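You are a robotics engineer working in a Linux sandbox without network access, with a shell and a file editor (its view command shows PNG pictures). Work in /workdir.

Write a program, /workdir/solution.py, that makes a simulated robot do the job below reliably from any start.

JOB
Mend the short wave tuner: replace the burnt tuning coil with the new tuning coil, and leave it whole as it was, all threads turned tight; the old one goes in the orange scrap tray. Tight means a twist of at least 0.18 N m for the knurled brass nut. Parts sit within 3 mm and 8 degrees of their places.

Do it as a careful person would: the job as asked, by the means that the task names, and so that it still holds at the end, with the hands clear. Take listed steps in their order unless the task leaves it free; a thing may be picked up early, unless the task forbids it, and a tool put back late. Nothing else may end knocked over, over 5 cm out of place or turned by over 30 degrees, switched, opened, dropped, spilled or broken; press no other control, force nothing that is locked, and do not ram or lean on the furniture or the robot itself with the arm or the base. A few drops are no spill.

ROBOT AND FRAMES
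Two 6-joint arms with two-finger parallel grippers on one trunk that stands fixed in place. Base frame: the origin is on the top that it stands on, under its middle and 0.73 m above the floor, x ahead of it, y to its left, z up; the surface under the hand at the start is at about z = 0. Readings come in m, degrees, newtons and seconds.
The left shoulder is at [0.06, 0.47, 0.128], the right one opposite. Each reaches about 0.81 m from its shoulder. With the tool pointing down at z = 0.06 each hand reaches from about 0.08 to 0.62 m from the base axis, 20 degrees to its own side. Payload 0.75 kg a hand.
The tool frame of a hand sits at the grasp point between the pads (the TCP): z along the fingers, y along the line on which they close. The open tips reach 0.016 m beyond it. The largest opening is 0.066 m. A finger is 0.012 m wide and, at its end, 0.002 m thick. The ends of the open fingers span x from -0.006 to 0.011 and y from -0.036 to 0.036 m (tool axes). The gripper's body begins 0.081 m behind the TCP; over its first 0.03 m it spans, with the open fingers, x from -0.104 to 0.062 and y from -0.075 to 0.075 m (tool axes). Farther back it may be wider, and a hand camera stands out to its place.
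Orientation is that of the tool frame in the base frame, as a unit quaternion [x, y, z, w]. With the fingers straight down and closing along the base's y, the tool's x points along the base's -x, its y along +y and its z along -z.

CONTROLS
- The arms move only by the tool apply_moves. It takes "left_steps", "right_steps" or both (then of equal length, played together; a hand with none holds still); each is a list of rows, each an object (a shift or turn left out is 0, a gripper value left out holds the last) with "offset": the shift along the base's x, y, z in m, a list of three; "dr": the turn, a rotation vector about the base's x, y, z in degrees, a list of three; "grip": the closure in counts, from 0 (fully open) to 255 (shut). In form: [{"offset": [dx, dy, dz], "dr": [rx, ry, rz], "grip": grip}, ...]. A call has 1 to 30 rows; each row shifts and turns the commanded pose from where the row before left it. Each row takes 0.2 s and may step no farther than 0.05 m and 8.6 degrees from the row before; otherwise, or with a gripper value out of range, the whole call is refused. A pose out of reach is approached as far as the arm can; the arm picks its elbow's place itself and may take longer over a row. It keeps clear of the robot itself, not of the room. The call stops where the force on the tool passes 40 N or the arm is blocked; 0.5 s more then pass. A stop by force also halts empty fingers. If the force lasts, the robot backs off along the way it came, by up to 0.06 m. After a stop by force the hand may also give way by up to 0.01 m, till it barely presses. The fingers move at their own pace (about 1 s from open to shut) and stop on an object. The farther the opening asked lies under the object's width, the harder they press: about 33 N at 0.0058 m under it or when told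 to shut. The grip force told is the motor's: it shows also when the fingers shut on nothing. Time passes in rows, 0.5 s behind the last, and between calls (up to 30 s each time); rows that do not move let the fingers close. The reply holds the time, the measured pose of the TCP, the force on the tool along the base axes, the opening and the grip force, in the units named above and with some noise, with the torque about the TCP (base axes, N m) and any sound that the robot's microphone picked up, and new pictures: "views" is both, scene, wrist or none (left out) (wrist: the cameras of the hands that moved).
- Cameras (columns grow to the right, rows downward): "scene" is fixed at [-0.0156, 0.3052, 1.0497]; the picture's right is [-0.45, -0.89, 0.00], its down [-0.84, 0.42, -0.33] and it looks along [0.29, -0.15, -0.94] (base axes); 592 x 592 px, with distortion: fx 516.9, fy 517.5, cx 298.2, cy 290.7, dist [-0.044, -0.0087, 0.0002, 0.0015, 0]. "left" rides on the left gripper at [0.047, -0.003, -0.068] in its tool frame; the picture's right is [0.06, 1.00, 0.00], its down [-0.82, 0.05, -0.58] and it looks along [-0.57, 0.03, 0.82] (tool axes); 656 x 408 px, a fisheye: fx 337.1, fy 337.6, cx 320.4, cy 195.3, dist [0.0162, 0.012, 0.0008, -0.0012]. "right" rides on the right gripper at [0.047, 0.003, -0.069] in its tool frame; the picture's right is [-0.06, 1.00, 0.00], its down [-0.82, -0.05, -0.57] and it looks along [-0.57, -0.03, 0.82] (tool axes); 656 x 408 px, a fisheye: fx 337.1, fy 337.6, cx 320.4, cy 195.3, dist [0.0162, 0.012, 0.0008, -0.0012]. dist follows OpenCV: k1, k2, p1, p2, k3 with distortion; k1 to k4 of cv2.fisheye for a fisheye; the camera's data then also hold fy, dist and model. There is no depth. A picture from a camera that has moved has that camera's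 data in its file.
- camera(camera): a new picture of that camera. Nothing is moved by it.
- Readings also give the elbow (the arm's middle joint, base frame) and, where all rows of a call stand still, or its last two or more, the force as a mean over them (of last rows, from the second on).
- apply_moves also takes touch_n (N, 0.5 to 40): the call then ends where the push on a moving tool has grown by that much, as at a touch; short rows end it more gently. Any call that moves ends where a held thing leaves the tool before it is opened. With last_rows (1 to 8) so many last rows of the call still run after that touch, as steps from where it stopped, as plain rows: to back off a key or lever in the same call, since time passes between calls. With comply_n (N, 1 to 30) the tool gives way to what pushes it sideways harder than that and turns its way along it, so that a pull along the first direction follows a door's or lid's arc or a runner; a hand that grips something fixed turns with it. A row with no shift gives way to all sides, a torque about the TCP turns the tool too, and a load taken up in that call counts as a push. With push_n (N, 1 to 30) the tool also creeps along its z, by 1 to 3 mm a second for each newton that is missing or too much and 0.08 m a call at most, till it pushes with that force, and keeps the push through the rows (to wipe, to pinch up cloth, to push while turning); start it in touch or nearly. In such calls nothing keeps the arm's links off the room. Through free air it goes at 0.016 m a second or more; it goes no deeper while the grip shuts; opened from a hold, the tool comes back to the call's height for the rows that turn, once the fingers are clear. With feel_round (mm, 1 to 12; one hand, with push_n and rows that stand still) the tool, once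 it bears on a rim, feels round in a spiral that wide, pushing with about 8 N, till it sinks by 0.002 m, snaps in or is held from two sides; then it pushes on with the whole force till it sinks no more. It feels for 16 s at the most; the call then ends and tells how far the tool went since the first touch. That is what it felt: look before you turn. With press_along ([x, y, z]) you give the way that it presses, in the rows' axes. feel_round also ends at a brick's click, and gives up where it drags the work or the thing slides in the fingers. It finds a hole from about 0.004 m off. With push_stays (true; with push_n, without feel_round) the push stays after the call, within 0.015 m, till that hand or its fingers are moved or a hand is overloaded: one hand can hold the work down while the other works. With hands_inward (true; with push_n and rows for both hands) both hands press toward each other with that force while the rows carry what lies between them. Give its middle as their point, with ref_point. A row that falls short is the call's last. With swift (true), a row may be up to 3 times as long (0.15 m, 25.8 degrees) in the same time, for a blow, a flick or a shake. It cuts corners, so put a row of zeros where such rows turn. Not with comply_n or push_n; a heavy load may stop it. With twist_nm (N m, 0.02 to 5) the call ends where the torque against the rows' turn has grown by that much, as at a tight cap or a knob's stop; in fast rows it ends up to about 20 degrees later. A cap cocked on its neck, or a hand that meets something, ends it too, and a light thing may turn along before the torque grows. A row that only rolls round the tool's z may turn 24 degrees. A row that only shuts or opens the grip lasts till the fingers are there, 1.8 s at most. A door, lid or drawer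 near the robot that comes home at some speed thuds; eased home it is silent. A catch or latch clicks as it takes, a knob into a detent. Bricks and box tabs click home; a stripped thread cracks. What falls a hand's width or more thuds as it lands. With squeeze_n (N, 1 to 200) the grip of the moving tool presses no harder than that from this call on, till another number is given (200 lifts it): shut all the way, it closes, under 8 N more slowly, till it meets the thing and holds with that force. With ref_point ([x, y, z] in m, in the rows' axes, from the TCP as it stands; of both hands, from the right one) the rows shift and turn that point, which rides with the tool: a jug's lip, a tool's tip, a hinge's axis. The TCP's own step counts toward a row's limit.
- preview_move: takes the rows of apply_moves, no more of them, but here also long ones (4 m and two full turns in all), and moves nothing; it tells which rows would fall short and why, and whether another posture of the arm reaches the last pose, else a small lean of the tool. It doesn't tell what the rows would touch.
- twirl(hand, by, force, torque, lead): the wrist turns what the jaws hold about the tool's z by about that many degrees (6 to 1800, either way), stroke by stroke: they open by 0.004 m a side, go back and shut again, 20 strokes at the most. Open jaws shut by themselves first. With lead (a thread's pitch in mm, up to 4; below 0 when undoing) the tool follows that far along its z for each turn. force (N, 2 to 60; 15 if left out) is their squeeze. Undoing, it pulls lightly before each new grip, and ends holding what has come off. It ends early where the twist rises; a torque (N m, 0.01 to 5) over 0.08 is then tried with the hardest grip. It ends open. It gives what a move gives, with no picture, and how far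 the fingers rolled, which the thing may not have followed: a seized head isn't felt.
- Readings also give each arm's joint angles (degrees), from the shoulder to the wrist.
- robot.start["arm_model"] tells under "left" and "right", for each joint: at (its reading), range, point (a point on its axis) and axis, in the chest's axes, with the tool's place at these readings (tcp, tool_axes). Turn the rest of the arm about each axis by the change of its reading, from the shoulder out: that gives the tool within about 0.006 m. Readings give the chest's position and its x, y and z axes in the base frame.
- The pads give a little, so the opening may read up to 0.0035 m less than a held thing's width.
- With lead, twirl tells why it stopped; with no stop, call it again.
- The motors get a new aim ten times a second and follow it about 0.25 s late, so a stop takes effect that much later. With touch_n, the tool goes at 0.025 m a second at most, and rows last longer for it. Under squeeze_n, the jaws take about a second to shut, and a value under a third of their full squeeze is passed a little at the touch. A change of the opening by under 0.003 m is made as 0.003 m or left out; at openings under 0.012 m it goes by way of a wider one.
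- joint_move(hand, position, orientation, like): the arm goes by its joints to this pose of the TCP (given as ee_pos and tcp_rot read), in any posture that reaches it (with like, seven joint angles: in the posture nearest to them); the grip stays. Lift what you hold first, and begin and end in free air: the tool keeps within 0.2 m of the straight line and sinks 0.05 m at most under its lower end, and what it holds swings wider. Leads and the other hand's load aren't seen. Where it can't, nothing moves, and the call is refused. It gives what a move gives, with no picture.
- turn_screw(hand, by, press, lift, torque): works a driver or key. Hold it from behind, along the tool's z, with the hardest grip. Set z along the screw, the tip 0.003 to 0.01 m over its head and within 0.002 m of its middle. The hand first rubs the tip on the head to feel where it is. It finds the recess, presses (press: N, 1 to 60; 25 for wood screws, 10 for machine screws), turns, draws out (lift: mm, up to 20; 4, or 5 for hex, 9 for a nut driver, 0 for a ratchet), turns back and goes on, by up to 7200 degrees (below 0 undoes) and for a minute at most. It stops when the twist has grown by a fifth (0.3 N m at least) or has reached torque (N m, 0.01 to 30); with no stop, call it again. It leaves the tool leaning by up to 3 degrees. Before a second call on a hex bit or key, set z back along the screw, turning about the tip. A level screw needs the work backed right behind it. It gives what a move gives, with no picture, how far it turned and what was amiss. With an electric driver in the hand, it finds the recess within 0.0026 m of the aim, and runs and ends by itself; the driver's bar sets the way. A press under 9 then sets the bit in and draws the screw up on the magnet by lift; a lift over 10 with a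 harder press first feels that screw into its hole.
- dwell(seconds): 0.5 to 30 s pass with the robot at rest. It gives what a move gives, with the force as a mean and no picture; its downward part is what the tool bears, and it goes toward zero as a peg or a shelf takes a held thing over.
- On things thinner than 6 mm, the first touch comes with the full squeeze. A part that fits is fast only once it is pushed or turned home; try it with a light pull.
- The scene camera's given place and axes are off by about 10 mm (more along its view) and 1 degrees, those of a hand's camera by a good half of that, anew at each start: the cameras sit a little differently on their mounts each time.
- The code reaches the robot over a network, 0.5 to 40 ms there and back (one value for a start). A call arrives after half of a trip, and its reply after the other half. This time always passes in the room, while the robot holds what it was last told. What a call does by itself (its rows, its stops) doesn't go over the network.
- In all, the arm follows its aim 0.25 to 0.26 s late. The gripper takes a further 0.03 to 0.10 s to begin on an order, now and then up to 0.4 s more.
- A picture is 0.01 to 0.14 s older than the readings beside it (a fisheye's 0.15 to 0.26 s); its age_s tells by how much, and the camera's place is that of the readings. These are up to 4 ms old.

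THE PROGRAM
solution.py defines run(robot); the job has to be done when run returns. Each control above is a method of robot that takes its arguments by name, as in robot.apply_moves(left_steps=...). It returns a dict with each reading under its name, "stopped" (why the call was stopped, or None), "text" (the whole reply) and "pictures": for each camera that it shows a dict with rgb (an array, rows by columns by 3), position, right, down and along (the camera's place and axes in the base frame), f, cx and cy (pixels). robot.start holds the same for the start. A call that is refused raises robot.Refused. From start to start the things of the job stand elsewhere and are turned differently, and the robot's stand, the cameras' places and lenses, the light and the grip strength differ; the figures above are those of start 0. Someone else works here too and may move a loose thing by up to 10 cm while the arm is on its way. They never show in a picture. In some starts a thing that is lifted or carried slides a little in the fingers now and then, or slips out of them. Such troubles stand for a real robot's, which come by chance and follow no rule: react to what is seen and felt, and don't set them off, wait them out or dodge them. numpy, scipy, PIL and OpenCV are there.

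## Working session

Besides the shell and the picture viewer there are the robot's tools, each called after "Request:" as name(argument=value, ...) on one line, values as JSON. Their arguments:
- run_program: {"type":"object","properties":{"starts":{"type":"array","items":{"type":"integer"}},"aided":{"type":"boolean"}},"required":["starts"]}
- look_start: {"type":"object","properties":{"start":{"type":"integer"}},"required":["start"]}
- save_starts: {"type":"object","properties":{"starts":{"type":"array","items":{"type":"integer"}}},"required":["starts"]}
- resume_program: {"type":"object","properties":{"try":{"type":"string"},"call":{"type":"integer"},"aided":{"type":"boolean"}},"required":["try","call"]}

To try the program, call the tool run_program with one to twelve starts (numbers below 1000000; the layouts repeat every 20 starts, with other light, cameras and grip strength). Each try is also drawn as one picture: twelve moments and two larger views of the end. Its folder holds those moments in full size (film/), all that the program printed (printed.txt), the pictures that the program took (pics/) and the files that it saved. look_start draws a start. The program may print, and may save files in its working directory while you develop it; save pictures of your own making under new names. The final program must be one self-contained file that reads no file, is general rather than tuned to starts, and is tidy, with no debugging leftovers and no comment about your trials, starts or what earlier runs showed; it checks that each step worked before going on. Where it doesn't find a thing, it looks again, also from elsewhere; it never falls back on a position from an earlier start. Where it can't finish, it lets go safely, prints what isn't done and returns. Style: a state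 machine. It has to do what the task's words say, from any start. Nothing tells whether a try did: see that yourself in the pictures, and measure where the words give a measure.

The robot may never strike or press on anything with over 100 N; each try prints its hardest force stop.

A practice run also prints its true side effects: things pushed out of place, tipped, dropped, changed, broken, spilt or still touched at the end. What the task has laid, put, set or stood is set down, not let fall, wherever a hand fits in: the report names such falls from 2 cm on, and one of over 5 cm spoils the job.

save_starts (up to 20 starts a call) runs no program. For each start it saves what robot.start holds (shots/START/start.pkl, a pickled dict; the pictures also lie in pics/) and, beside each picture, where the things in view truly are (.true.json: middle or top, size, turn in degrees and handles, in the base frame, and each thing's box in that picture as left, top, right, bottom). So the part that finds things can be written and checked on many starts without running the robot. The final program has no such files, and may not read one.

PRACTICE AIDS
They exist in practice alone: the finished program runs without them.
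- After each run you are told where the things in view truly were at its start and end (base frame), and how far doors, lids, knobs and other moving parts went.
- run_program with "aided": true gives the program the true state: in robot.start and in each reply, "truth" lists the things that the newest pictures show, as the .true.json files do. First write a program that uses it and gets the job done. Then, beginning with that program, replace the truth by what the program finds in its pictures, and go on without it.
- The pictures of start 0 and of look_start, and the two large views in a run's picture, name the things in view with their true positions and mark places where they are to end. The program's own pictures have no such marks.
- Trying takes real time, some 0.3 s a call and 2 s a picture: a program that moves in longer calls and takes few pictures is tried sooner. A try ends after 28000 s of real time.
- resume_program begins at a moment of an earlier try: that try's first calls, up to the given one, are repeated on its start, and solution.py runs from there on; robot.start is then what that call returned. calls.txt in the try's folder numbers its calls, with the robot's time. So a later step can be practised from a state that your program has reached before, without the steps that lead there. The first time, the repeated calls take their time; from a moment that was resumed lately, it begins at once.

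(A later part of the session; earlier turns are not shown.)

Request:
run_program(starts=[0,15], aided=true)

```text
start 0: the program ran to its end; ended at 49 s after 31 calls; force stops 0; side effects: none; picture: runs/014_start0/film.png
truly, at the start (base frame, m): screening can middle [0.345, 0.06, 0.092], turned -90.0 degrees; new tuning coil middle [0.284, 0.272, 0.026], turned -174.0 degrees; knurled brass nut middle [0.345, 0.06, 0.134], turned -90.0 degrees; orange scrap tray top [0.345, -0.18, 0.014], turned -90.0 degrees; tuner case middle [0.345, 0.1, 0.076], turned -90.0 degrees; orange scrap tray middle [0.345, -0.18, 0.025], turned -90.0 degrees; tuner repair board middle [0.365, 0.1, 0.01], turned -90.0 degrees; tuner leaflet middle [0.645, 0.328, 0.133], turned -90.0 degrees; blue antistatic t-shirt middle [0.635, -0.018, 0.049], its own corners (two of the hem, then the upper outer ends) [[0.543, -0.026, 0.01], [0.645, 0.002, 0.007], [0.554, -0.146, 0.017], [0.567, 0.042, 0.006]], the middle of its top edge [0.743, -0.049, 0.01], 12% lying open; washing basket middle [0.643, -0.04, 0.06], turned -90.0 degrees; yellow measuring lead middle [0.462, -0.372, 0.002]
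truly, at the end (base frame, m): screening can middle [0.345, 0.06, 0.092], turned -90.0 degrees; new tuning coil middle [0.284, 0.272, 0.026], turned -174.0 degrees; knurled brass nut middle [0.345, 0.06, 0.134], turned -90.0 degrees; orange scrap tray top [0.345, -0.18, 0.014], turned -90.0 degrees; tuner case middle [0.345, 0.1, 0.076], turned -90.0 degrees; tuner repair board middle [0.365, 0.1, 0.01], turned -90.0 degrees; orange scrap tray middle [0.345, -0.18, 0.025], turned -90.0 degrees; yellow measuring lead middle [0.462, -0.372, 0.002]; blue measuring lead middle [0.461, -0.425, 0.002]; black measuring lead middle [0.461, 0.572, 0.002]; tuner leaflet middle [0.645, 0.328, 0.133], turned -90.0 degrees; red measuring lead middle [0.461, 0.625, 0.002]; yellow test plug middle [0.592, -0.358, 0.007], turned -90.0 degrees; yellow test plug middle [0.592, -0.386, 0.007], turned -90.0 degrees; blue test plug middle [0.592, -0.411, 0.007], turned -90.0 degrees; black test plug middle [0.592, 0.558, 0.007], turned -90.0 degrees

start 15: the program crashed; ended at 7 s after 4 calls; force stops 0; side effects: none; picture: runs/014_start15/film.png
truly, at the start (base frame, m): screening can middle [0.345, -0.09, 0.092], turned -90.0 degrees; new tuning coil middle [0.329, 0.136, 0.026], turned -114.0 degrees; knurled brass nut middle [0.345, -0.09, 0.134], turned -90.0 degrees; orange scrap tray top [0.345, -0.33, 0.014], turned -90.0 degrees; tuner case middle [0.345, -0.05, 0.076], turned -90.0 degrees; tuner repair board middle [0.365, -0.05, 0.01], turned -90.0 degrees; orange scrap tray middle [0.345, -0.33, 0.025], turned -90.0 degrees; tuner leaflet middle [0.645, 0.178, 0.133], turned -90.0 degrees; blue antistatic t-shirt middle [0.635, -0.168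, 0.049], its own corners (two of the hem, then the upper outer ends) [[0.543, -0.176, 0.01], [0.645, -0.148, 0.007], [0.554, -0.296, 0.017], [0.567, -0.108, 0.006]], the middle of its top edge [0.743, -0.199, 0.01], 12% lying open; washing basket middle [0.643, -0.19, 0.06], turned -90.0 degrees
truly, at the end (base frame, m): screening can middle [0.345, -0.09, 0.092], turned -90.0 degrees; new tuning coil middle [0.329, 0.136, 0.026], turned -114.0 degrees; knurled brass nut middle [0.345, -0.09, 0.134], turned -90.0 degrees; orange scrap tray top [0.345, -0.33, 0.014], turned -90.0 degrees; tuner case middle [0.345, -0.05, 0.076], turned -90.0 degrees; orange scrap tray middle [0.345, -0.33, 0.025], turned -90.0 degrees; tuner repair board middle [0.365, -0.05, 0.01], turned -90.0 degrees; yellow measuring lead middle [0.462, -0.522, 0.002]; blue measuring lead middle [0.461, -0.575, 0.002]; blue antistatic t-shirt middle [0.635, -0.168, 0.049], its own corners (two of the hem, then the upper outer ends) [[0.543, -0.176, 0.01], [0.645, -0.148, 0.007], [0.554, -0.296, 0.017], [0.567, -0.108, 0.006]], the middle of its top edge [0.743, -0.199, 0.01], 12% lying open; washing basket middle [0.643, -0.19, 0.06], turned -90.0 degrees; tuner leaflet middle [0.645, 0.178, 0.133], turned -90.0 degrees; yellow test plug middle [0.592, -0.508, 0.007], turned -90.0 degrees; yellow test plug middle [0.592, -0.536, 0.007], turned -90.0 degrees; blue test plug middle [0.592, -0.561, 0.007], turned -90.0 degrees
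Traceback (most recent call last):
  File "solution.py", line 956, in run
    x.away(r.right); x.calibrate(L, True)
                     ~~~~~~~~~~~^^^^^^^^^
  File "solution.py", line 879, in calibrate
    s.joint(a, pointing(S.tuner.p + Z * h - back * level(yaw), yaw + dy, lean)); s.look(a, closed, True)
    ~~~~~~~^^^^^^^^^^^^^^^^^^^^^^^^^^^^^^^^^^^^^^^^^^^^^^^^^^^^^^^^^^^^^^^^^^^^
  File "solution.py", line 849, in joint
    assert q is not None, "no posture"
           ^^^^^^^^^^^^^
AssertionError: no posture
```

```bash
cd /workdir; ls dev runs; wc -l dev/*.py; cat dev/p1_geometry.py dev/p2_arm.py
```

```text
dev:
base0.py
base1.py
build.sh
fit_finger.py
fit_tuner.py
kin.py
lib.py
mont.py
p1_geometry.py
p2_arm.py
p3_vision.py
p4_things.py
p5_survey.py
p6_room.py
plot.py
t_cap.py
t_hold.py
t_log.py
t_sag.py
t_stiff.py
t_survey.py
vis0.py
x1.py
x2.py
x3.py
x4.py
x5.py
x6.py
x_common.py

runs:
002_start0
003_start0
003_start15
004_start0
004_start15
005_start0
005_start15
006_start0
006_start15
007_start2
008_start2
009_start2
010_start2
011_start2
012_start2
013_start0
013_start2
014_start0
014_start15
   29 dev/base0.py
   31 dev/base1.py
   56 dev/fit_finger.py
   58 dev/fit_tuner.py
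   37 dev/kin.py
   18 dev/lib.py
   17 dev/mont.py
  114 dev/p1_geometry.py
  268 dev/p2_arm.py
  214 dev/p3_vision.py
   54 dev/p4_things.py
   76 dev/p5_survey.py
   61 dev/p6_room.py
   13 dev/plot.py
   20 dev/t_cap.py
   26 dev/t_hold.py
    9 dev/t_log.py
   35 dev/t_sag.py
   13 dev/t_stiff.py
   18 dev/t_survey.py
   82 dev/vis0.py
   25 dev/x1.py
   22 dev/x2.py
   15 dev/x3.py
   28 dev/x4.py
   27 dev/x5.py
   14 dev/x6.py
  161 dev/x_common.py
 1541 total
"""Mend the short wave tuner: change its burnt tuning coil for the new one.

The hand cameras measure everything against the tuner itself, which also tells
how far each arm truly is from its readings.  A state machine then takes off
the nut, the can and the burnt coil, and puts on the new coil, the can and the
nut.  Lengths are in metres, angles in radians unless a name says otherwise.
"""
from collections import namedtuple
from itertools import product

import cv2
import numpy as np
from scipy.ndimage import gaussian_filter1d
from scipy.spatial.distance import cdist
from scipy.spatial.transform import Rotation

MM = 0.001
DEG = np.pi / 180
X, Y, Z = np.eye(3)


class Trouble(Exception):
    """A step did not work out."""


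# ---------------------------------------------------------------- geometry

def turn(vector):
    return cv2.Rodrigues(np.asarray(vector, float))[0]


def turn_of(matrix):
    return Rotation.from_matrix(matrix).as_rotvec()


def norm(v):
    return np.linalg.norm(v, axis=-1)


def unit(v):
    return v / np.maximum(norm(v), 1e-12)[..., None]


def cross(a, b):
    return a[..., [1, 2, 0]] * b[..., [2, 0, 1]] - a[..., [2, 0, 1]] * b[..., [1, 2, 0]]


def heading(v):
    return np.arctan2(v[1], v[0])


def level(angle):
    return np.array([np.cos(angle), np.sin(angle), 0.0])


def wrap(angle, period=2 * np.pi):
    return (angle + period / 2) % period - period / 2


def swing(a, b):
    """The shortest turn that takes direction a to direction b."""
    axis = cross(a, b)
    return turn(unit(axis) * np.arctan2(norm(axis), a @ b))


class Pose:
    """A place and a turn; pose @ other chains poses or carries points."""

    def __init__(self, p=(0, 0, 0), R=np.eye(3)):
        self.p, self.R = np.array(p, float), R

    def __matmul__(self, other):
        if isinstance(other, Pose):
            return Pose(self.p + self.R @ other.p, self.R @ other.R)
        return np.asarray(other) @ self.R.T + self.p

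    def __add__(self, shift):
        return Pose(self.p + shift, self.R)

    def __sub__(self, other):
        return np.r_[self.p - other.p, turn_of(self.R @ other.R.T)]

    def moved(self, change):
        return Pose(self.p + change[:3], turn(change[3:]) @ self.R)

    def inv(self):
        return Pose(-self.R.T @ self.p, self.R.T)

    @property
    def axis(self):
        return self.R[:, 2]


def upright(p, yaw=0.0):
    return Pose(p, turn(Z * yaw))


def pointing(p, yaw, lean=0.0):
    """A tool pose, fingers down, whose camera looks to `yaw`; `lean` lifts the tips that way."""
    return Pose(p, turn(Z * yaw) @ turn(-Y * lean) @ np.diag([-1.0, 1.0, -1.0]))


def lever(arm):
    """How a small shift and turn about one point read at another point, `arm` away."""
    matrix = np.eye(6)
    matrix[:3, 3:] = cross(np.eye(3), arm).T
    return matrix


def spread(shift, angle):
    """Covariance of a pose from its standard deviations."""
    return np.diag(np.r_[np.broadcast_to(shift, 3), np.broadcast_to(angle, 3)] ** 2)


# ---------------------------------------------------------------- the arms

JOINTS = [0, 1, 3, 4, 5, 6]
WRIST, ALL_JOINTS = [3, 4, 5], [0, 1, 2, 3, 4, 5]
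OPENING = 0.066
STIFFNESS = np.array([43.0, 265.0, 227.0, 10.0, 37.0, 10.4])
FRICTION_BAND = np.array([0.27, 0.6, 0.45, 0.15, 0.18, 0.35]) * DEG
# Joint zeros, shift of the arm's foot, give of shoulder and elbow, camera shift and turn.
ERROR_SIZES = np.r_[np.array([1.2, 1.0, 1.2, 3.0, 2.0, 3.0]) * DEG, [4 * MM] * 3, [0.005] * 2,
                    4 * MM, 4 * MM, 7 * MM, [0.4 * DEG] * 3]


class Arm:
    """Kinematics of one arm, with the errors of its readings as far as they are known.

    `q` holds the joint readings and `aim` the commanded joints.  They differ by
    the arm's droop and by a slack that friction keeps within `band` of `bias`.
    """

    def __init__(self, name, start):
        model, chest = start["arm_model"][name], np.array(start["chest position"])
        self.name = name
        self.zero = np.array(model["at"])[JOINTS] * DEG
        self.limits = np.array(model["range"])[JOINTS] * DEG
        self.points = np.array(model["point"])[JOINTS] + chest
        self.axes = unit(np.array(model["axis"])[JOINTS])
        self.tcp = Pose(model["tcp"] + chest, Rotation.from_matrix(np.transpose(model["tool_axes"])).as_matrix())
        self.shoulder = self.points[1]
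        self.side = np.sign(self.shoulder[1])
        self.clockwise = np.sign(self.axes[5] @ self.tcp.axis)
        self.errors = np.zeros(len(ERROR_SIZES))
        self.bias, self.band = np.zeros(6), FRICTION_BAND.copy()
        self.held = None
        self.read(start)
        self.given_mount = self.chain(self.q)[0].inv() @ camera_pose(start["pictures"][name])
        self.aim = self.q + self.droop(self.q)
        aimed, _, axes = self.chain(self.aim)
        off_plumb = (pointing(aimed.p, 0.0) - aimed)[3:]
        if norm(off_plumb) < 2 * DEG:
            self.aim += self.band * (np.linalg.pinv(axes.T * self.band) @ off_plumb)

    def read(self, reply):
        key = self.name + "_"
        pose = Pose(reply[key + "ee_pos"], Rotation.from_quat(reply[key + "tcp_rot"]).as_matrix())
        coarse = np.array(reply[key + "joint angles"])[JOINTS] * DEG
        at, joints, axes = self.chain(coarse)
        weights = np.r_[[1 / (0.1 * MM)] * 3, [1 / (0.05 * DEG)] * 3]
        rows = self.jacobian(at.p, joints, axes) * weights[:, None]
        self.q = coarse + np.linalg.solve(rows.T @ rows + np.eye(6) / (0.04 * DEG) ** 2,
                                          rows.T @ (weights * (pose - at)))
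        self.width = reply[key + "gripper_width"]
        self.force = np.array(reply[key + "wrist_force"])
        self.twist = -np.array(reply[key + "ft_torque"]) @ pose.axis

    def chain(self, q):
        """The tool's pose as read at joint angles q, with each joint's place and axis."""
        R, t, joints, axes = np.eye(3), np.zeros(3), [], []
        for point, axis, angle in zip(self.points, self.axes, q - self.zero):
            joints.append(R @ point + t)
            axes.append(R @ axis)
            R = R @ turn(axis * angle)
            t = joints[-1] - R @ point
        return Pose(t, R) @ self.tcp, np.array(joints), np.array(axes)

    @staticmethod
    def jacobian(point, joints, axes):
        return np.vstack([cross(axes, point - joints).T, axes.T])

    def true_chain(self, q):
        angles = q + self.errors[:6]
        angles[1:3] += self.errors[9:11] * (q - self.zero)[1:3]
        pose, joints, axes = self.chain(angles)
        return pose + self.errors[6:9], joints + self.errors[6:9], axes

    @property
    def tool(self):
        return self.true_chain(self.q)[0]

    @property
    def mount(self):
        return self.given_mount.moved(self.errors[11:])

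    @property
    def slack(self):
        return self.aim - self.q - self.droop(self.q) - self.bias

    def droop(self, q):
        """How far the command has to lead the joints to carry the arm's own weight."""
        tool, joints, axes = self.chain(q)
        torques = np.zeros(6)
        for count, point, weight in ((2, joints[2], 8.2), (3, joints[4], 6.5), (6, tool @ (-0.1 * Z), 1.2)):
            torques[:count] += weight * cross(axes, point - joints)[:count, 2]
        return torques / STIFFNESS

    def strain(self, force, point=np.zeros(3)):
        """How far the command has to lead the joints for the tool's `point` to exert `force`."""
        tool, joints, axes = self.chain(self.q)
        return self.jacobian(tool @ point, joints, axes)[:3].T @ force / STIFFNESS

    def learn(self, before):
        """Takes the friction's bias and band from where a free move has ended."""
        moved, slack = self.q - before, self.slack
        way = np.where(np.abs(moved) > 0.08 * DEG, np.sign(moved), np.sign(slack) * (np.abs(slack) > self.band))
        surprise = np.clip(slack - way * self.band, -0.6 * DEG, 0.6 * DEG) * np.abs(way)
        self.bias = self.bias + 0.4 * surprise
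        self.band = np.clip(self.band + 0.15 * way * surprise, 0.3 * FRICTION_BAND, 2.5 * FRICTION_BAND)

    def sensitivity(self, q, point):
        """How each error moves a pose at `point` that rides with the camera."""
        tool, joints, axes = self.true_chain(q)
        by_joint = self.jacobian(point, joints, axes)
        by_mount = lever(point - tool @ self.mount.p) @ np.kron(np.eye(2), tool.R)
        return np.hstack([by_joint, np.eye(6)[:, :3], (by_joint * (q - self.zero))[:, 1:3], by_mount])

    def solve(self, pose, seed, chain=None):
        """Joint readings near `seed` that truly put the tool at `pose`, or None."""
        q = seed.copy()
        for _ in range(15):
            at, joints, axes = (chain or self.true_chain)(q)
            miss = pose - at
            if np.abs(miss).max() < 2e-5:
                return q
            rows = self.jacobian(at.p, joints, axes)
            step = np.linalg.solve(rows.T @ rows + 1e-5 * np.eye(6), rows.T @ miss)
            q += step * min(1, 0.5 / np.abs(step).max())
        return None

    def posture(self, pose):
        """Joint readings for `pose` with the elbow up and a positive wrist bend, or None."""
        wrist = pose @ (self.tcp.inv() @ self.points[4])
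        if norm(wrist - self.shoulder) > norm(np.diff(self.points[[1, 2, 4]], axis=0)).sum() - 2 * MM:
            return None
        swung = wrap(heading(wrist - self.shoulder) - heading(self.points[4] - self.shoulder))
        q = np.array([self.zero[0] + swung * self.axes[0, 2], 0, 90 * DEG, 0, 90 * DEG, 0])
        for _ in range(5):
            _, joints, axes = self.true_chain(q)
            step = np.linalg.lstsq(self.jacobian(joints[4], joints, axes)[:3, :3], wrist - joints[4], rcond=None)[0]
            q[:3] += step * min(1, 0.6 / max(np.abs(step).max(), 1e-9))
        at, _, axes = self.true_chain(q)
        q[3] = np.arctan2(cross(at.axis, pose.axis) @ axes[3], at.axis @ pose.axis)
        q[4] = np.arccos(np.clip(axes[3] @ pose.axis, -1, 1))
        at, _, axes = self.true_chain(q)
        q[5] = turn_of(swing(pose.axis, at.axis) @ pose.R @ at.R.T) @ axes[5]
        q = self.solve(pose, q)
        if q is not None:
            q[[3, 5]] = wrap(q[[3, 5]])
        return q

    def ease(self, q):
        """How far posture q is from joint limits, a stretched elbow and a straight wrist."""
        if q is None:
            return -np.inf
        return min((q - self.limits[:, 0]).min(), (self.limits[:, 1] - q).min(),
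                   (q[2] - 20 * DEG) / 2, q[4] - 10 * DEG, 130 * DEG - abs(q[3]))

    def line(self, goal, q):
        """Postures along the straight line from posture q to the true pose `goal`, or None."""
        here = self.true_chain(q)[0]
        change = goal - here
        count = int(max(norm(change[:3]) / 0.012, norm(change[3:]) / (5 * DEG))) + 1
        path = []
        for k in range(1, count + 1):
            q = self.solve(here.moved(change * k / count), q)
            if q is None or (q < self.limits[:, 0]).any() or (q > self.limits[:, 1]).any():
                return None
            path.append(q)
        return path


class Robot:
    """The robot's calls, with moves in true places and the joints' friction allowed for."""

    def __init__(self, link):
        self.link = link
        self.left, self.right = Arm("left", link.start), Arm("right", link.start)
        self.arms = (self.left, self.right)
        self.at_rest = True

    def other(self, arm):
        return self.right if arm is self.left else self.left

    def call(self, name, **arguments):
        reply = getattr(self.link, name)(**arguments)
        if "left_ee_pos" in reply:
            for arm in self.arms:
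                arm.read(reply)
        self.at_rest = name in ("dwell", "camera")
        return reply

    def picture(self, arm):
        if not self.at_rest:
            self.call("dwell", seconds=0.6)
        return self.call("camera", camera=arm.name)["pictures"][arm.name]

    def grip(self, arm, width, squeeze=200):
        counts = int(round(255 * (1 - np.clip(width / OPENING, 0, 1))))
        self.call("apply_moves", **{arm.name + "_steps": [{"grip": counts}]}, squeeze_n=squeeze)

    def command(self, arm, aims):
        """Plays one row for each commanded posture; tells whether all of them ran."""
        poses = [arm.chain(q)[0] for q in [arm.aim] + list(aims)]
        rows = [b - a for a, b in zip(poses, poses[1:])]
        steps = [{"offset": row[:3].tolist(), "dr": (row[3:] / DEG).tolist()} for row in rows]
        for first in range(0, len(steps), 30):
            reply = self.call("apply_moves", **{arm.name + "_steps": steps[first:first + 30]})
            if reply["stopped"] or "out of reach" in reply["text"]:
                arm.aim = arm.q if reply["stopped"] else arm.q + arm.droop(arm.q) + arm.bias
                return False
        arm.aim = aims[-1]
        return True

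    def shift_aim(self, arm, change, rows):
        return self.command(arm, np.linspace(arm.aim, arm.aim + change, rows + 1)[1:])

    def follow(self, arm, path, pace=0.03, free=True):
        """Goes through the postures of `path`, at about `pace` metres a row."""
        before, slack, aims = arm.q, arm.slack, [arm.aim]
        for last, q in zip([arm.q] + list(path), path):
            still = np.abs(q - last) < 0.02 * DEG
            slack = np.where(still, np.clip(slack, -arm.band, arm.band), np.sign(q - last) * arm.band)
            aims.append(q + arm.droop(q) + arm.bias + slack)
        aims = np.array(aims)
        poses = [arm.chain(q)[0] for q in aims]
        changes = np.array([b - a for a, b in zip(poses, poses[1:])])
        costs = np.max([norm(changes[:, :3]) / pace, norm(changes[:, 3:]) / min(7 * DEG, 5 * pace),
                        np.abs(np.diff(aims, axis=0)).max(1) / (7 * DEG)], axis=0)
        marks = np.r_[0, np.cumsum(costs + 1e-9)]
        speeds = np.r_[0.5, np.ones(int(np.ceil(marks[-1]))), 0.4]
        stops = np.cumsum(speeds) / speeds.sum() * marks[-1]
        done = self.command(arm, np.transpose([np.interp(stops, marks, column) for column in aims.T]))
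        if done and free:
            arm.learn(before)
        return done

    def go(self, arm, goal, pace=0.02, free=True):
        path = arm.line(goal, arm.q)
        if path is None or not self.follow(arm, path, pace, free):
            raise Trouble(f"the {arm.name} hand did not get where it had to go")

    def settle(self, arm, goal, across=0.7 * MM, height=1 * MM, angle=1 * DEG, point=np.zeros(3), tries=10):
        """Corrects the pose at the tool's `point`, by the light wrist joints where they suffice."""
        tolerance = np.array([across, across, height, angle, angle, angle])
        for attempt in range(tries + 1):
            tool, joints, axes = arm.true_chain(arm.q)
            miss = np.r_[goal @ point - tool @ point, (goal - tool)[3:]] / tolerance
            if max(norm(miss[:2]), np.abs(miss[2:]).max()) < 1:
                return True
            if attempt == tries:
                return False
            rows = arm.jacobian(tool @ point, joints, axes) / tolerance[:, None]
            for chosen in (WRIST, [0] + WRIST, [0, 2] + WRIST, ALL_JOINTS):
                step = np.zeros(6)
                step[chosen] = np.linalg.lstsq(rows[:, chosen], miss, rcond=None)[0]
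                if np.abs(miss - rows @ step).max() < 0.75:
                    break
            self.follow(arm, [arm.q + step])

    def exert(self, arm, force, point=np.zeros(3), rows=4):
        """Leans the command so that the tool, where it is, exerts about `force`."""
        strain = arm.strain(force, point)
        friction = arm.band * np.clip(strain / (0.3 * arm.band), -1, 1)
        return self.shift_aim(arm, strain + friction - arm.slack, rows)

    def roll(self, arm, angle, step=20 * DEG):
        """Turns the tool clockwise about its own axis, by the last joint alone."""
        return self.shift_aim(arm, np.eye(6)[5] * arm.clockwise * angle, int(np.ceil(abs(angle) / step)))
```

```bash
cd /workdir; cat dev/p3_vision.py dev/p4_things.py
```

```text
# ---------------------------------------------------------------- pictures

BOARD_COLOUR = np.array([0.49, 0.645, 0.765], np.float32)
# A finger's outline from its far edge over the tip to its near edge; y counts from the pad.
FINGER = np.array([[-18.5, 4.74, -30], [-1.28, -0.14, 16.43], [8.83, 0.14, 17.11], [15.65, 18.3, -20]]) * MM

# Points on a thing's outline, the outline's direction, the way out of the thing, and a
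# test of the colours inside and outside.
Edges = namedtuple("Edges", "points along outward test")
Fit = namedtuple("Fit", "pose information found share")


def camera_pose(picture):
    axes = np.transpose([picture["right"], picture["down"], picture["along"]])
    return Pose(picture["position"], Rotation.from_matrix(axes).as_matrix())


def blueness(colour):
    return (colour[..., 2] - colour[..., 0]) / (colour.sum(-1) + 0.05)


def brightness(colour):
    return colour.mean(-1)


def finger_outline(width, side):
    return (FINGER + Y * width / 2) * [1, side, 1]


class View:
    """A hand camera's picture, balanced by the board's blue, and the camera's pose."""

    def __init__(self, picture, arm, gain=None):
        self.arm, self.q, self.width = arm, arm.q, arm.width
        self.focal = np.array([picture["f"], picture["fy"]])
        self.centre = np.array([picture["cx"], picture["cy"]])
        self.lens = np.r_[np.array(picture["dist"])[3::-1], 1]
        image = picture["rgb"].astype(np.float32) / 255
        self.size = np.array(image.shape[1::-1])
        self.gain = self.balance(image, gain)
        self.image = image * self.gain
        self.place()

    @staticmethod
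    def balance(image, before):
        colours = cv2.blur(image, (5, 5))[::3, ::3].reshape(-1, 3)
        blue = blueness(colours)
        least = max(0.05, 0.6 * np.percentile(blue, 95))
        board = colours[(blue > least) & (brightness(colours) > 0.25)]
        if before is not None and len(board) < 0.06 * len(colours):
            return before
        return BOARD_COLOUR / np.median(board, 0) if len(board) else np.ones(3, np.float32)

    def place(self):
        """Takes the camera's pose, and what the fingers hide, from the arm's calibration."""
        self.tool = self.arm.true_chain(self.q)[0]
        self.pose = self.tool @ self.arm.mount
        self.fingers = np.zeros(self.size[::-1], np.uint8)
        for side in (1, -1):
            far, tip, near, back = self.tool @ finger_outline(self.width, side)
            shares = np.linspace(0, 1, 12)[:, None]
            rim = self.project(np.vstack([tip + (far - tip) * 1.8 * shares[::-1], near + (back - near) * 1.75 * shares]))
            outer = 2 * self.size[0] * np.sign(rim[-1, 0] - rim[12, 0])
            rim = np.vstack([rim, rim[-1] + [outer, 0], rim[-1] + [outer, 2000], rim[0] + [0, 2000]])
            cv2.fillPoly(self.fingers, [rim.round().astype(np.int32)], 1)
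        self.fingers = cv2.dilate(self.fingers, np.ones((7, 7), np.uint8))

    def project(self, points):
        local = (points - self.pose.p) @ self.pose.R
        off_axis = norm(local[..., :2]) + 1e-12
        angle = np.arctan2(off_axis, local[..., 2])
        radius = angle * np.polyval(self.lens, np.minimum(angle, 1.6) ** 2)
        return local[..., :2] * (radius / off_axis)[..., None] * self.focal + self.centre

    def rays(self, pixels):
        flat = (pixels - self.centre) / self.focal
        radius = angle = norm(flat) + 1e-12
        for _ in range(6):
            angle = radius / np.polyval(self.lens, angle ** 2)
        local = np.concatenate([flat * (np.sin(angle) / radius)[..., None], np.cos(angle)[..., None]], -1)
        return local @ self.pose.R.T

    def at_height(self, pixels, z):
        rays = self.rays(pixels)
        return self.pose.p + rays * ((z - self.pose.p[2]) / np.minimum(rays[..., 2], -0.02))[..., None]

    def reach(self, point, doubt):
        """How many pixels a search has to cover for a thing at `point` with this covariance."""
        return max(7.0, 1.5 * np.sqrt(np.trace(doubt[:3, :3])) * self.focal[0] / norm(point - self.pose.p))

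    def shows(self, pixels, fingers_hide=True):
        inside = ((pixels > 3) & (pixels < self.size - 4)).all(-1)
        if fingers_hide:
            index = np.clip(pixels, 0, self.size - 1).astype(int)
            inside &= self.fingers[index[..., 1], index[..., 0]] == 0
        return inside

    def colours(self, pixels):
        flat = np.asarray(pixels, np.float32).reshape(len(pixels), -1, 2)
        sampled = cv2.remap(self.image, flat, None, cv2.INTER_LINEAR, borderMode=cv2.BORDER_REPLICATE)
        return sampled.reshape(pixels.shape[:-1] + (3,))

    def crossings(self, pixels, normals, reach, test):
        """Offsets along the normals at which edges pass `test`; infinite where there is none."""
        offsets = np.arange(-reach - 3, reach + 3.01, 0.5)
        lines = pixels[:, None] + offsets[:, None] * normals[:, None]
        aside = 1.2 * (normals[:, ::-1] * [1, -1])[:, None]
        colours = (self.colours(lines - aside) + self.colours(lines) + self.colours(lines + aside)) / 3
        slope = norm(gaussian_filter1d(colours, 1.5, axis=1, order=1))
        before, after = np.roll(slope, 1, 1), np.roll(slope, -1, 1)
        peaks = (slope >= before) & (slope > after) & (slope > 0.008) & (np.abs(offsets) <= reach)
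        peaks &= slope > 0.6 * cv2.dilate(slope, np.ones((1, 11), np.uint8))
        peaks &= test(np.roll(colours, 5, 1), np.roll(colours, -5, 1))
        finer = 0.25 * (before - after) / np.minimum(before - 2 * slope + after, -1e-9)
        return np.where(peaks, offsets + finer, np.inf)


def measure(view, outline, pose, reach, fingers_hide):
    """For each point of the outline in sight: how a move of the thing shifts it, and the edges near it."""
    rows, offsets = [np.zeros((0, 6))], [np.zeros((0, int(4 * reach) + 13))]
    for edges in outline(pose.inv() @ view.pose.p):
        points = pose @ edges.points
        pixels = view.project(points)
        seen = view.shows(pixels, fingers_hide)
        if not seen.any():
            continue
        points, pixels = points[seen], pixels[seen]
        slopes = np.stack([view.project(points + 1e-5 * e) - pixels for e in np.eye(3)], -1) / 1e-5
        along, outward = (np.einsum("nij,nj->ni", slopes, v[seen] @ pose.R.T) for v in (edges.along, edges.outward))
        normals = unit(along[:, ::-1] * [1, -1])
        normals *= np.sign((normals * outward).sum(1))[:, None]
        pull = np.einsum("ni,nij->nj", normals, slopes)
        rows.append(np.hstack([pull, cross(points - pose.p, pull)]))
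        offsets.append(view.crossings(pixels, normals, reach, edges.test))
    return np.vstack(rows), np.vstack(offsets)


def fit(views, outline, guess, doubt, reach, fingers_hide=True):
    """The pose near `guess` (covariance `doubt`) at which an outline lies on the pictures' edges."""
    pose, prior = guess, np.linalg.inv(doubt)
    for reach in [r for r in (48, 32, 20, 12, 7, 4) if r <= reach] + [3, 3]:
        measured = [measure(view, outline, pose, reach, fingers_hide) for view in views]
        rows, offsets = (np.vstack(part) for part in zip(*measured))
        change, noise = np.zeros(6), max(0.6, reach / 6)
        for scale in np.geomspace(reach * 0.7, max(0.8, reach / 5), 6):
            misses = offsets - (rows @ change)[:, None]
            misses = np.clip(misses[np.arange(len(rows)), np.abs(misses).argmin(1)], -1e3, 1e3)
            weights = 1 / (1 + (misses / scale) ** 2) ** 2 / noise ** 2
            information = rows.T @ (rows * weights[:, None])
            change += np.linalg.solve(information + prior,
                                      rows.T @ (weights * misses) - prior @ (pose - guess + change))
        pose = pose.moved(change)
    found = int((np.abs(misses) < 1.2).sum())
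    return Fit(pose, information, found, found / max(len(rows), 1))


def segment(a, b, outward, test, step=4 * MM):
    count = max(2, int(norm(b - a) / step))
    points = a + (np.arange(count)[:, None] + 0.5) / count * (b - a)
    return Edges(points, np.tile(unit(b - a), (count, 1)), np.tile(outward, (count, 1)), test)


def ring(radius, z, test, count=48):
    angles = np.arange(count) * 2 * np.pi / count
    outward = np.stack([np.cos(angles), np.sin(angles), 0 * angles], 1)
    return Edges(radius * outward + Z * z, cross(Z, outward), outward, test)


def only(edges, keep):
    return Edges(edges.points[keep], edges.along[keep], edges.outward[keep], edges.test)


def half_ring(eye, radius, z, test, near, count=48):
    """The half of a cylinder's rim that faces the eye, or the other half."""
    edges = ring(radius, z, test, count)
    facing = (unit(eye[:2] - edges.points[:, :2]) * edges.outward[:, :2]).sum(1)
    return only(edges, facing > 0.12 if near else facing < -0.12)


def flanks(eye, radius, low, high, test, step=2 * MM):
    """The two straight sides of a cylinder round the z axis."""
    if norm(eye[:2]) < 1.05 * radius:
        return []
    aside = np.arccos(radius / norm(eye[:2]))
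    outwards = [level(heading(eye) + side * aside) for side in (1, -1)]
    return [segment(radius * o + Z * low, radius * o + Z * high, o, test, step) for o in outwards]


def box_outline(eye, low, high, rounding, test):
    """The silhouette of a box with rounded edges."""
    low, high, edges = low + rounding, high - rounding, []
    for k, s, t in product(range(3), (-1, 1), (-1, 1)):
        i, j = (k + 1) % 3, (k + 2) % 3
        a = low.copy()
        a[i], a[j] = (high if s > 0 else low)[i], (high if t > 0 else low)[j]
        sight = eye - a
        if (sight[i] * s > rounding) != (sight[j] * t > rounding):
            along = np.eye(3)[k]
            outward = unit(cross(along, sight))
            outward *= np.sign(outward[i] * s + outward[j] * t)
            a += rounding * outward
            edges.append(segment(a, a + along * (high - low), outward, test))
    return edges


def behind_cylinder(eye, points, radius, low, high):
    """Which points a cylinder round the z axis hides from the eye."""
    sight = points - eye
    shares = np.sort((np.array([low, high]) - eye[2]) / np.where(sight[:, 2:] == 0, 1e-9, sight[:, 2:]), 1)
    first, last = np.maximum(shares[:, 0], 0), np.minimum(shares[:, 1], 1)
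    closest = np.clip(-(sight[:, :2] @ eye[:2]) / ((sight[:, :2] ** 2).sum(1) + 1e-12), first, last)
    return (first < last) & (norm(eye[:2] + closest[:, None] * sight[:, :2]) < radius)


# ---------------------------------------------------------------- the things

# The tuner's frame has its origin under the rod, at the height of the base frame.
BOARD_TOP = 0.010
CASE_LOW, CASE_HIGH = np.array([-0.06, -0.055, 0.016]), np.array([0.06, 0.135, 0.056])
DECK, ROD_TOP, ROD_RADIUS = 0.056, 0.141, 2.5 * MM
# The can's and the nut's frames have their origin in the middle of the top face.
CAN_RADIUS, CAN_HEIGHT = 26.05 * MM, 71.8 * MM
NUT_RADIUS, NUT_HEIGHT = 12.55 * MM, 12.9 * MM
CAN_HOME = Pose(Z * (DECK + CAN_HEIGHT))
NUT_HOME = CAN_HOME + Z * NUT_HEIGHT


def finger_edge(inside, outside):
    return (brightness(inside) < 0.33) & (brightness(outside) > brightness(inside) + 0.12)


def case_edge(inside, outside):
    return (blueness(outside) > 0.095) & (blueness(inside) < 0.075) & (brightness(inside) > 0.24)


def white_edge(inside, outside):
    return ((brightness(inside) > np.maximum(0.66, brightness(outside) + 0.05))
            & (blueness(inside) > -0.08) & (brightness(outside) > 0.3))


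def brass_edge(inside, outside):
    return (blueness(inside) < -0.2) & (blueness(outside) > -0.12)


def fingers(width):
    def outline(eye):
        edges = []
        for side in (1, -1):
            corners = finger_outline(width, side)
            for a, b in zip(corners, corners[1:]):
                edges.append(segment(a + 0.07 * (b - a), b - 0.07 * (b - a), a + b - 2 * corners.mean(0),
                                     finger_edge, 1.5 * MM))
        return edges
    return outline


def shifted(edges, shift):
    return [e._replace(points=e.points + shift) for e in edges]


def tuner_outline(eye, closed=False):
    edges = box_outline(eye, CASE_LOW, CASE_HIGH, 4 * MM, case_edge)
    if closed:
        edges.append(ring(CAN_RADIUS, CAN_HOME.p[2], white_edge))
        edges.append(half_ring(eye, NUT_RADIUS, NUT_HOME.p[2], brass_edge, near=False, count=40))
    return edges
```

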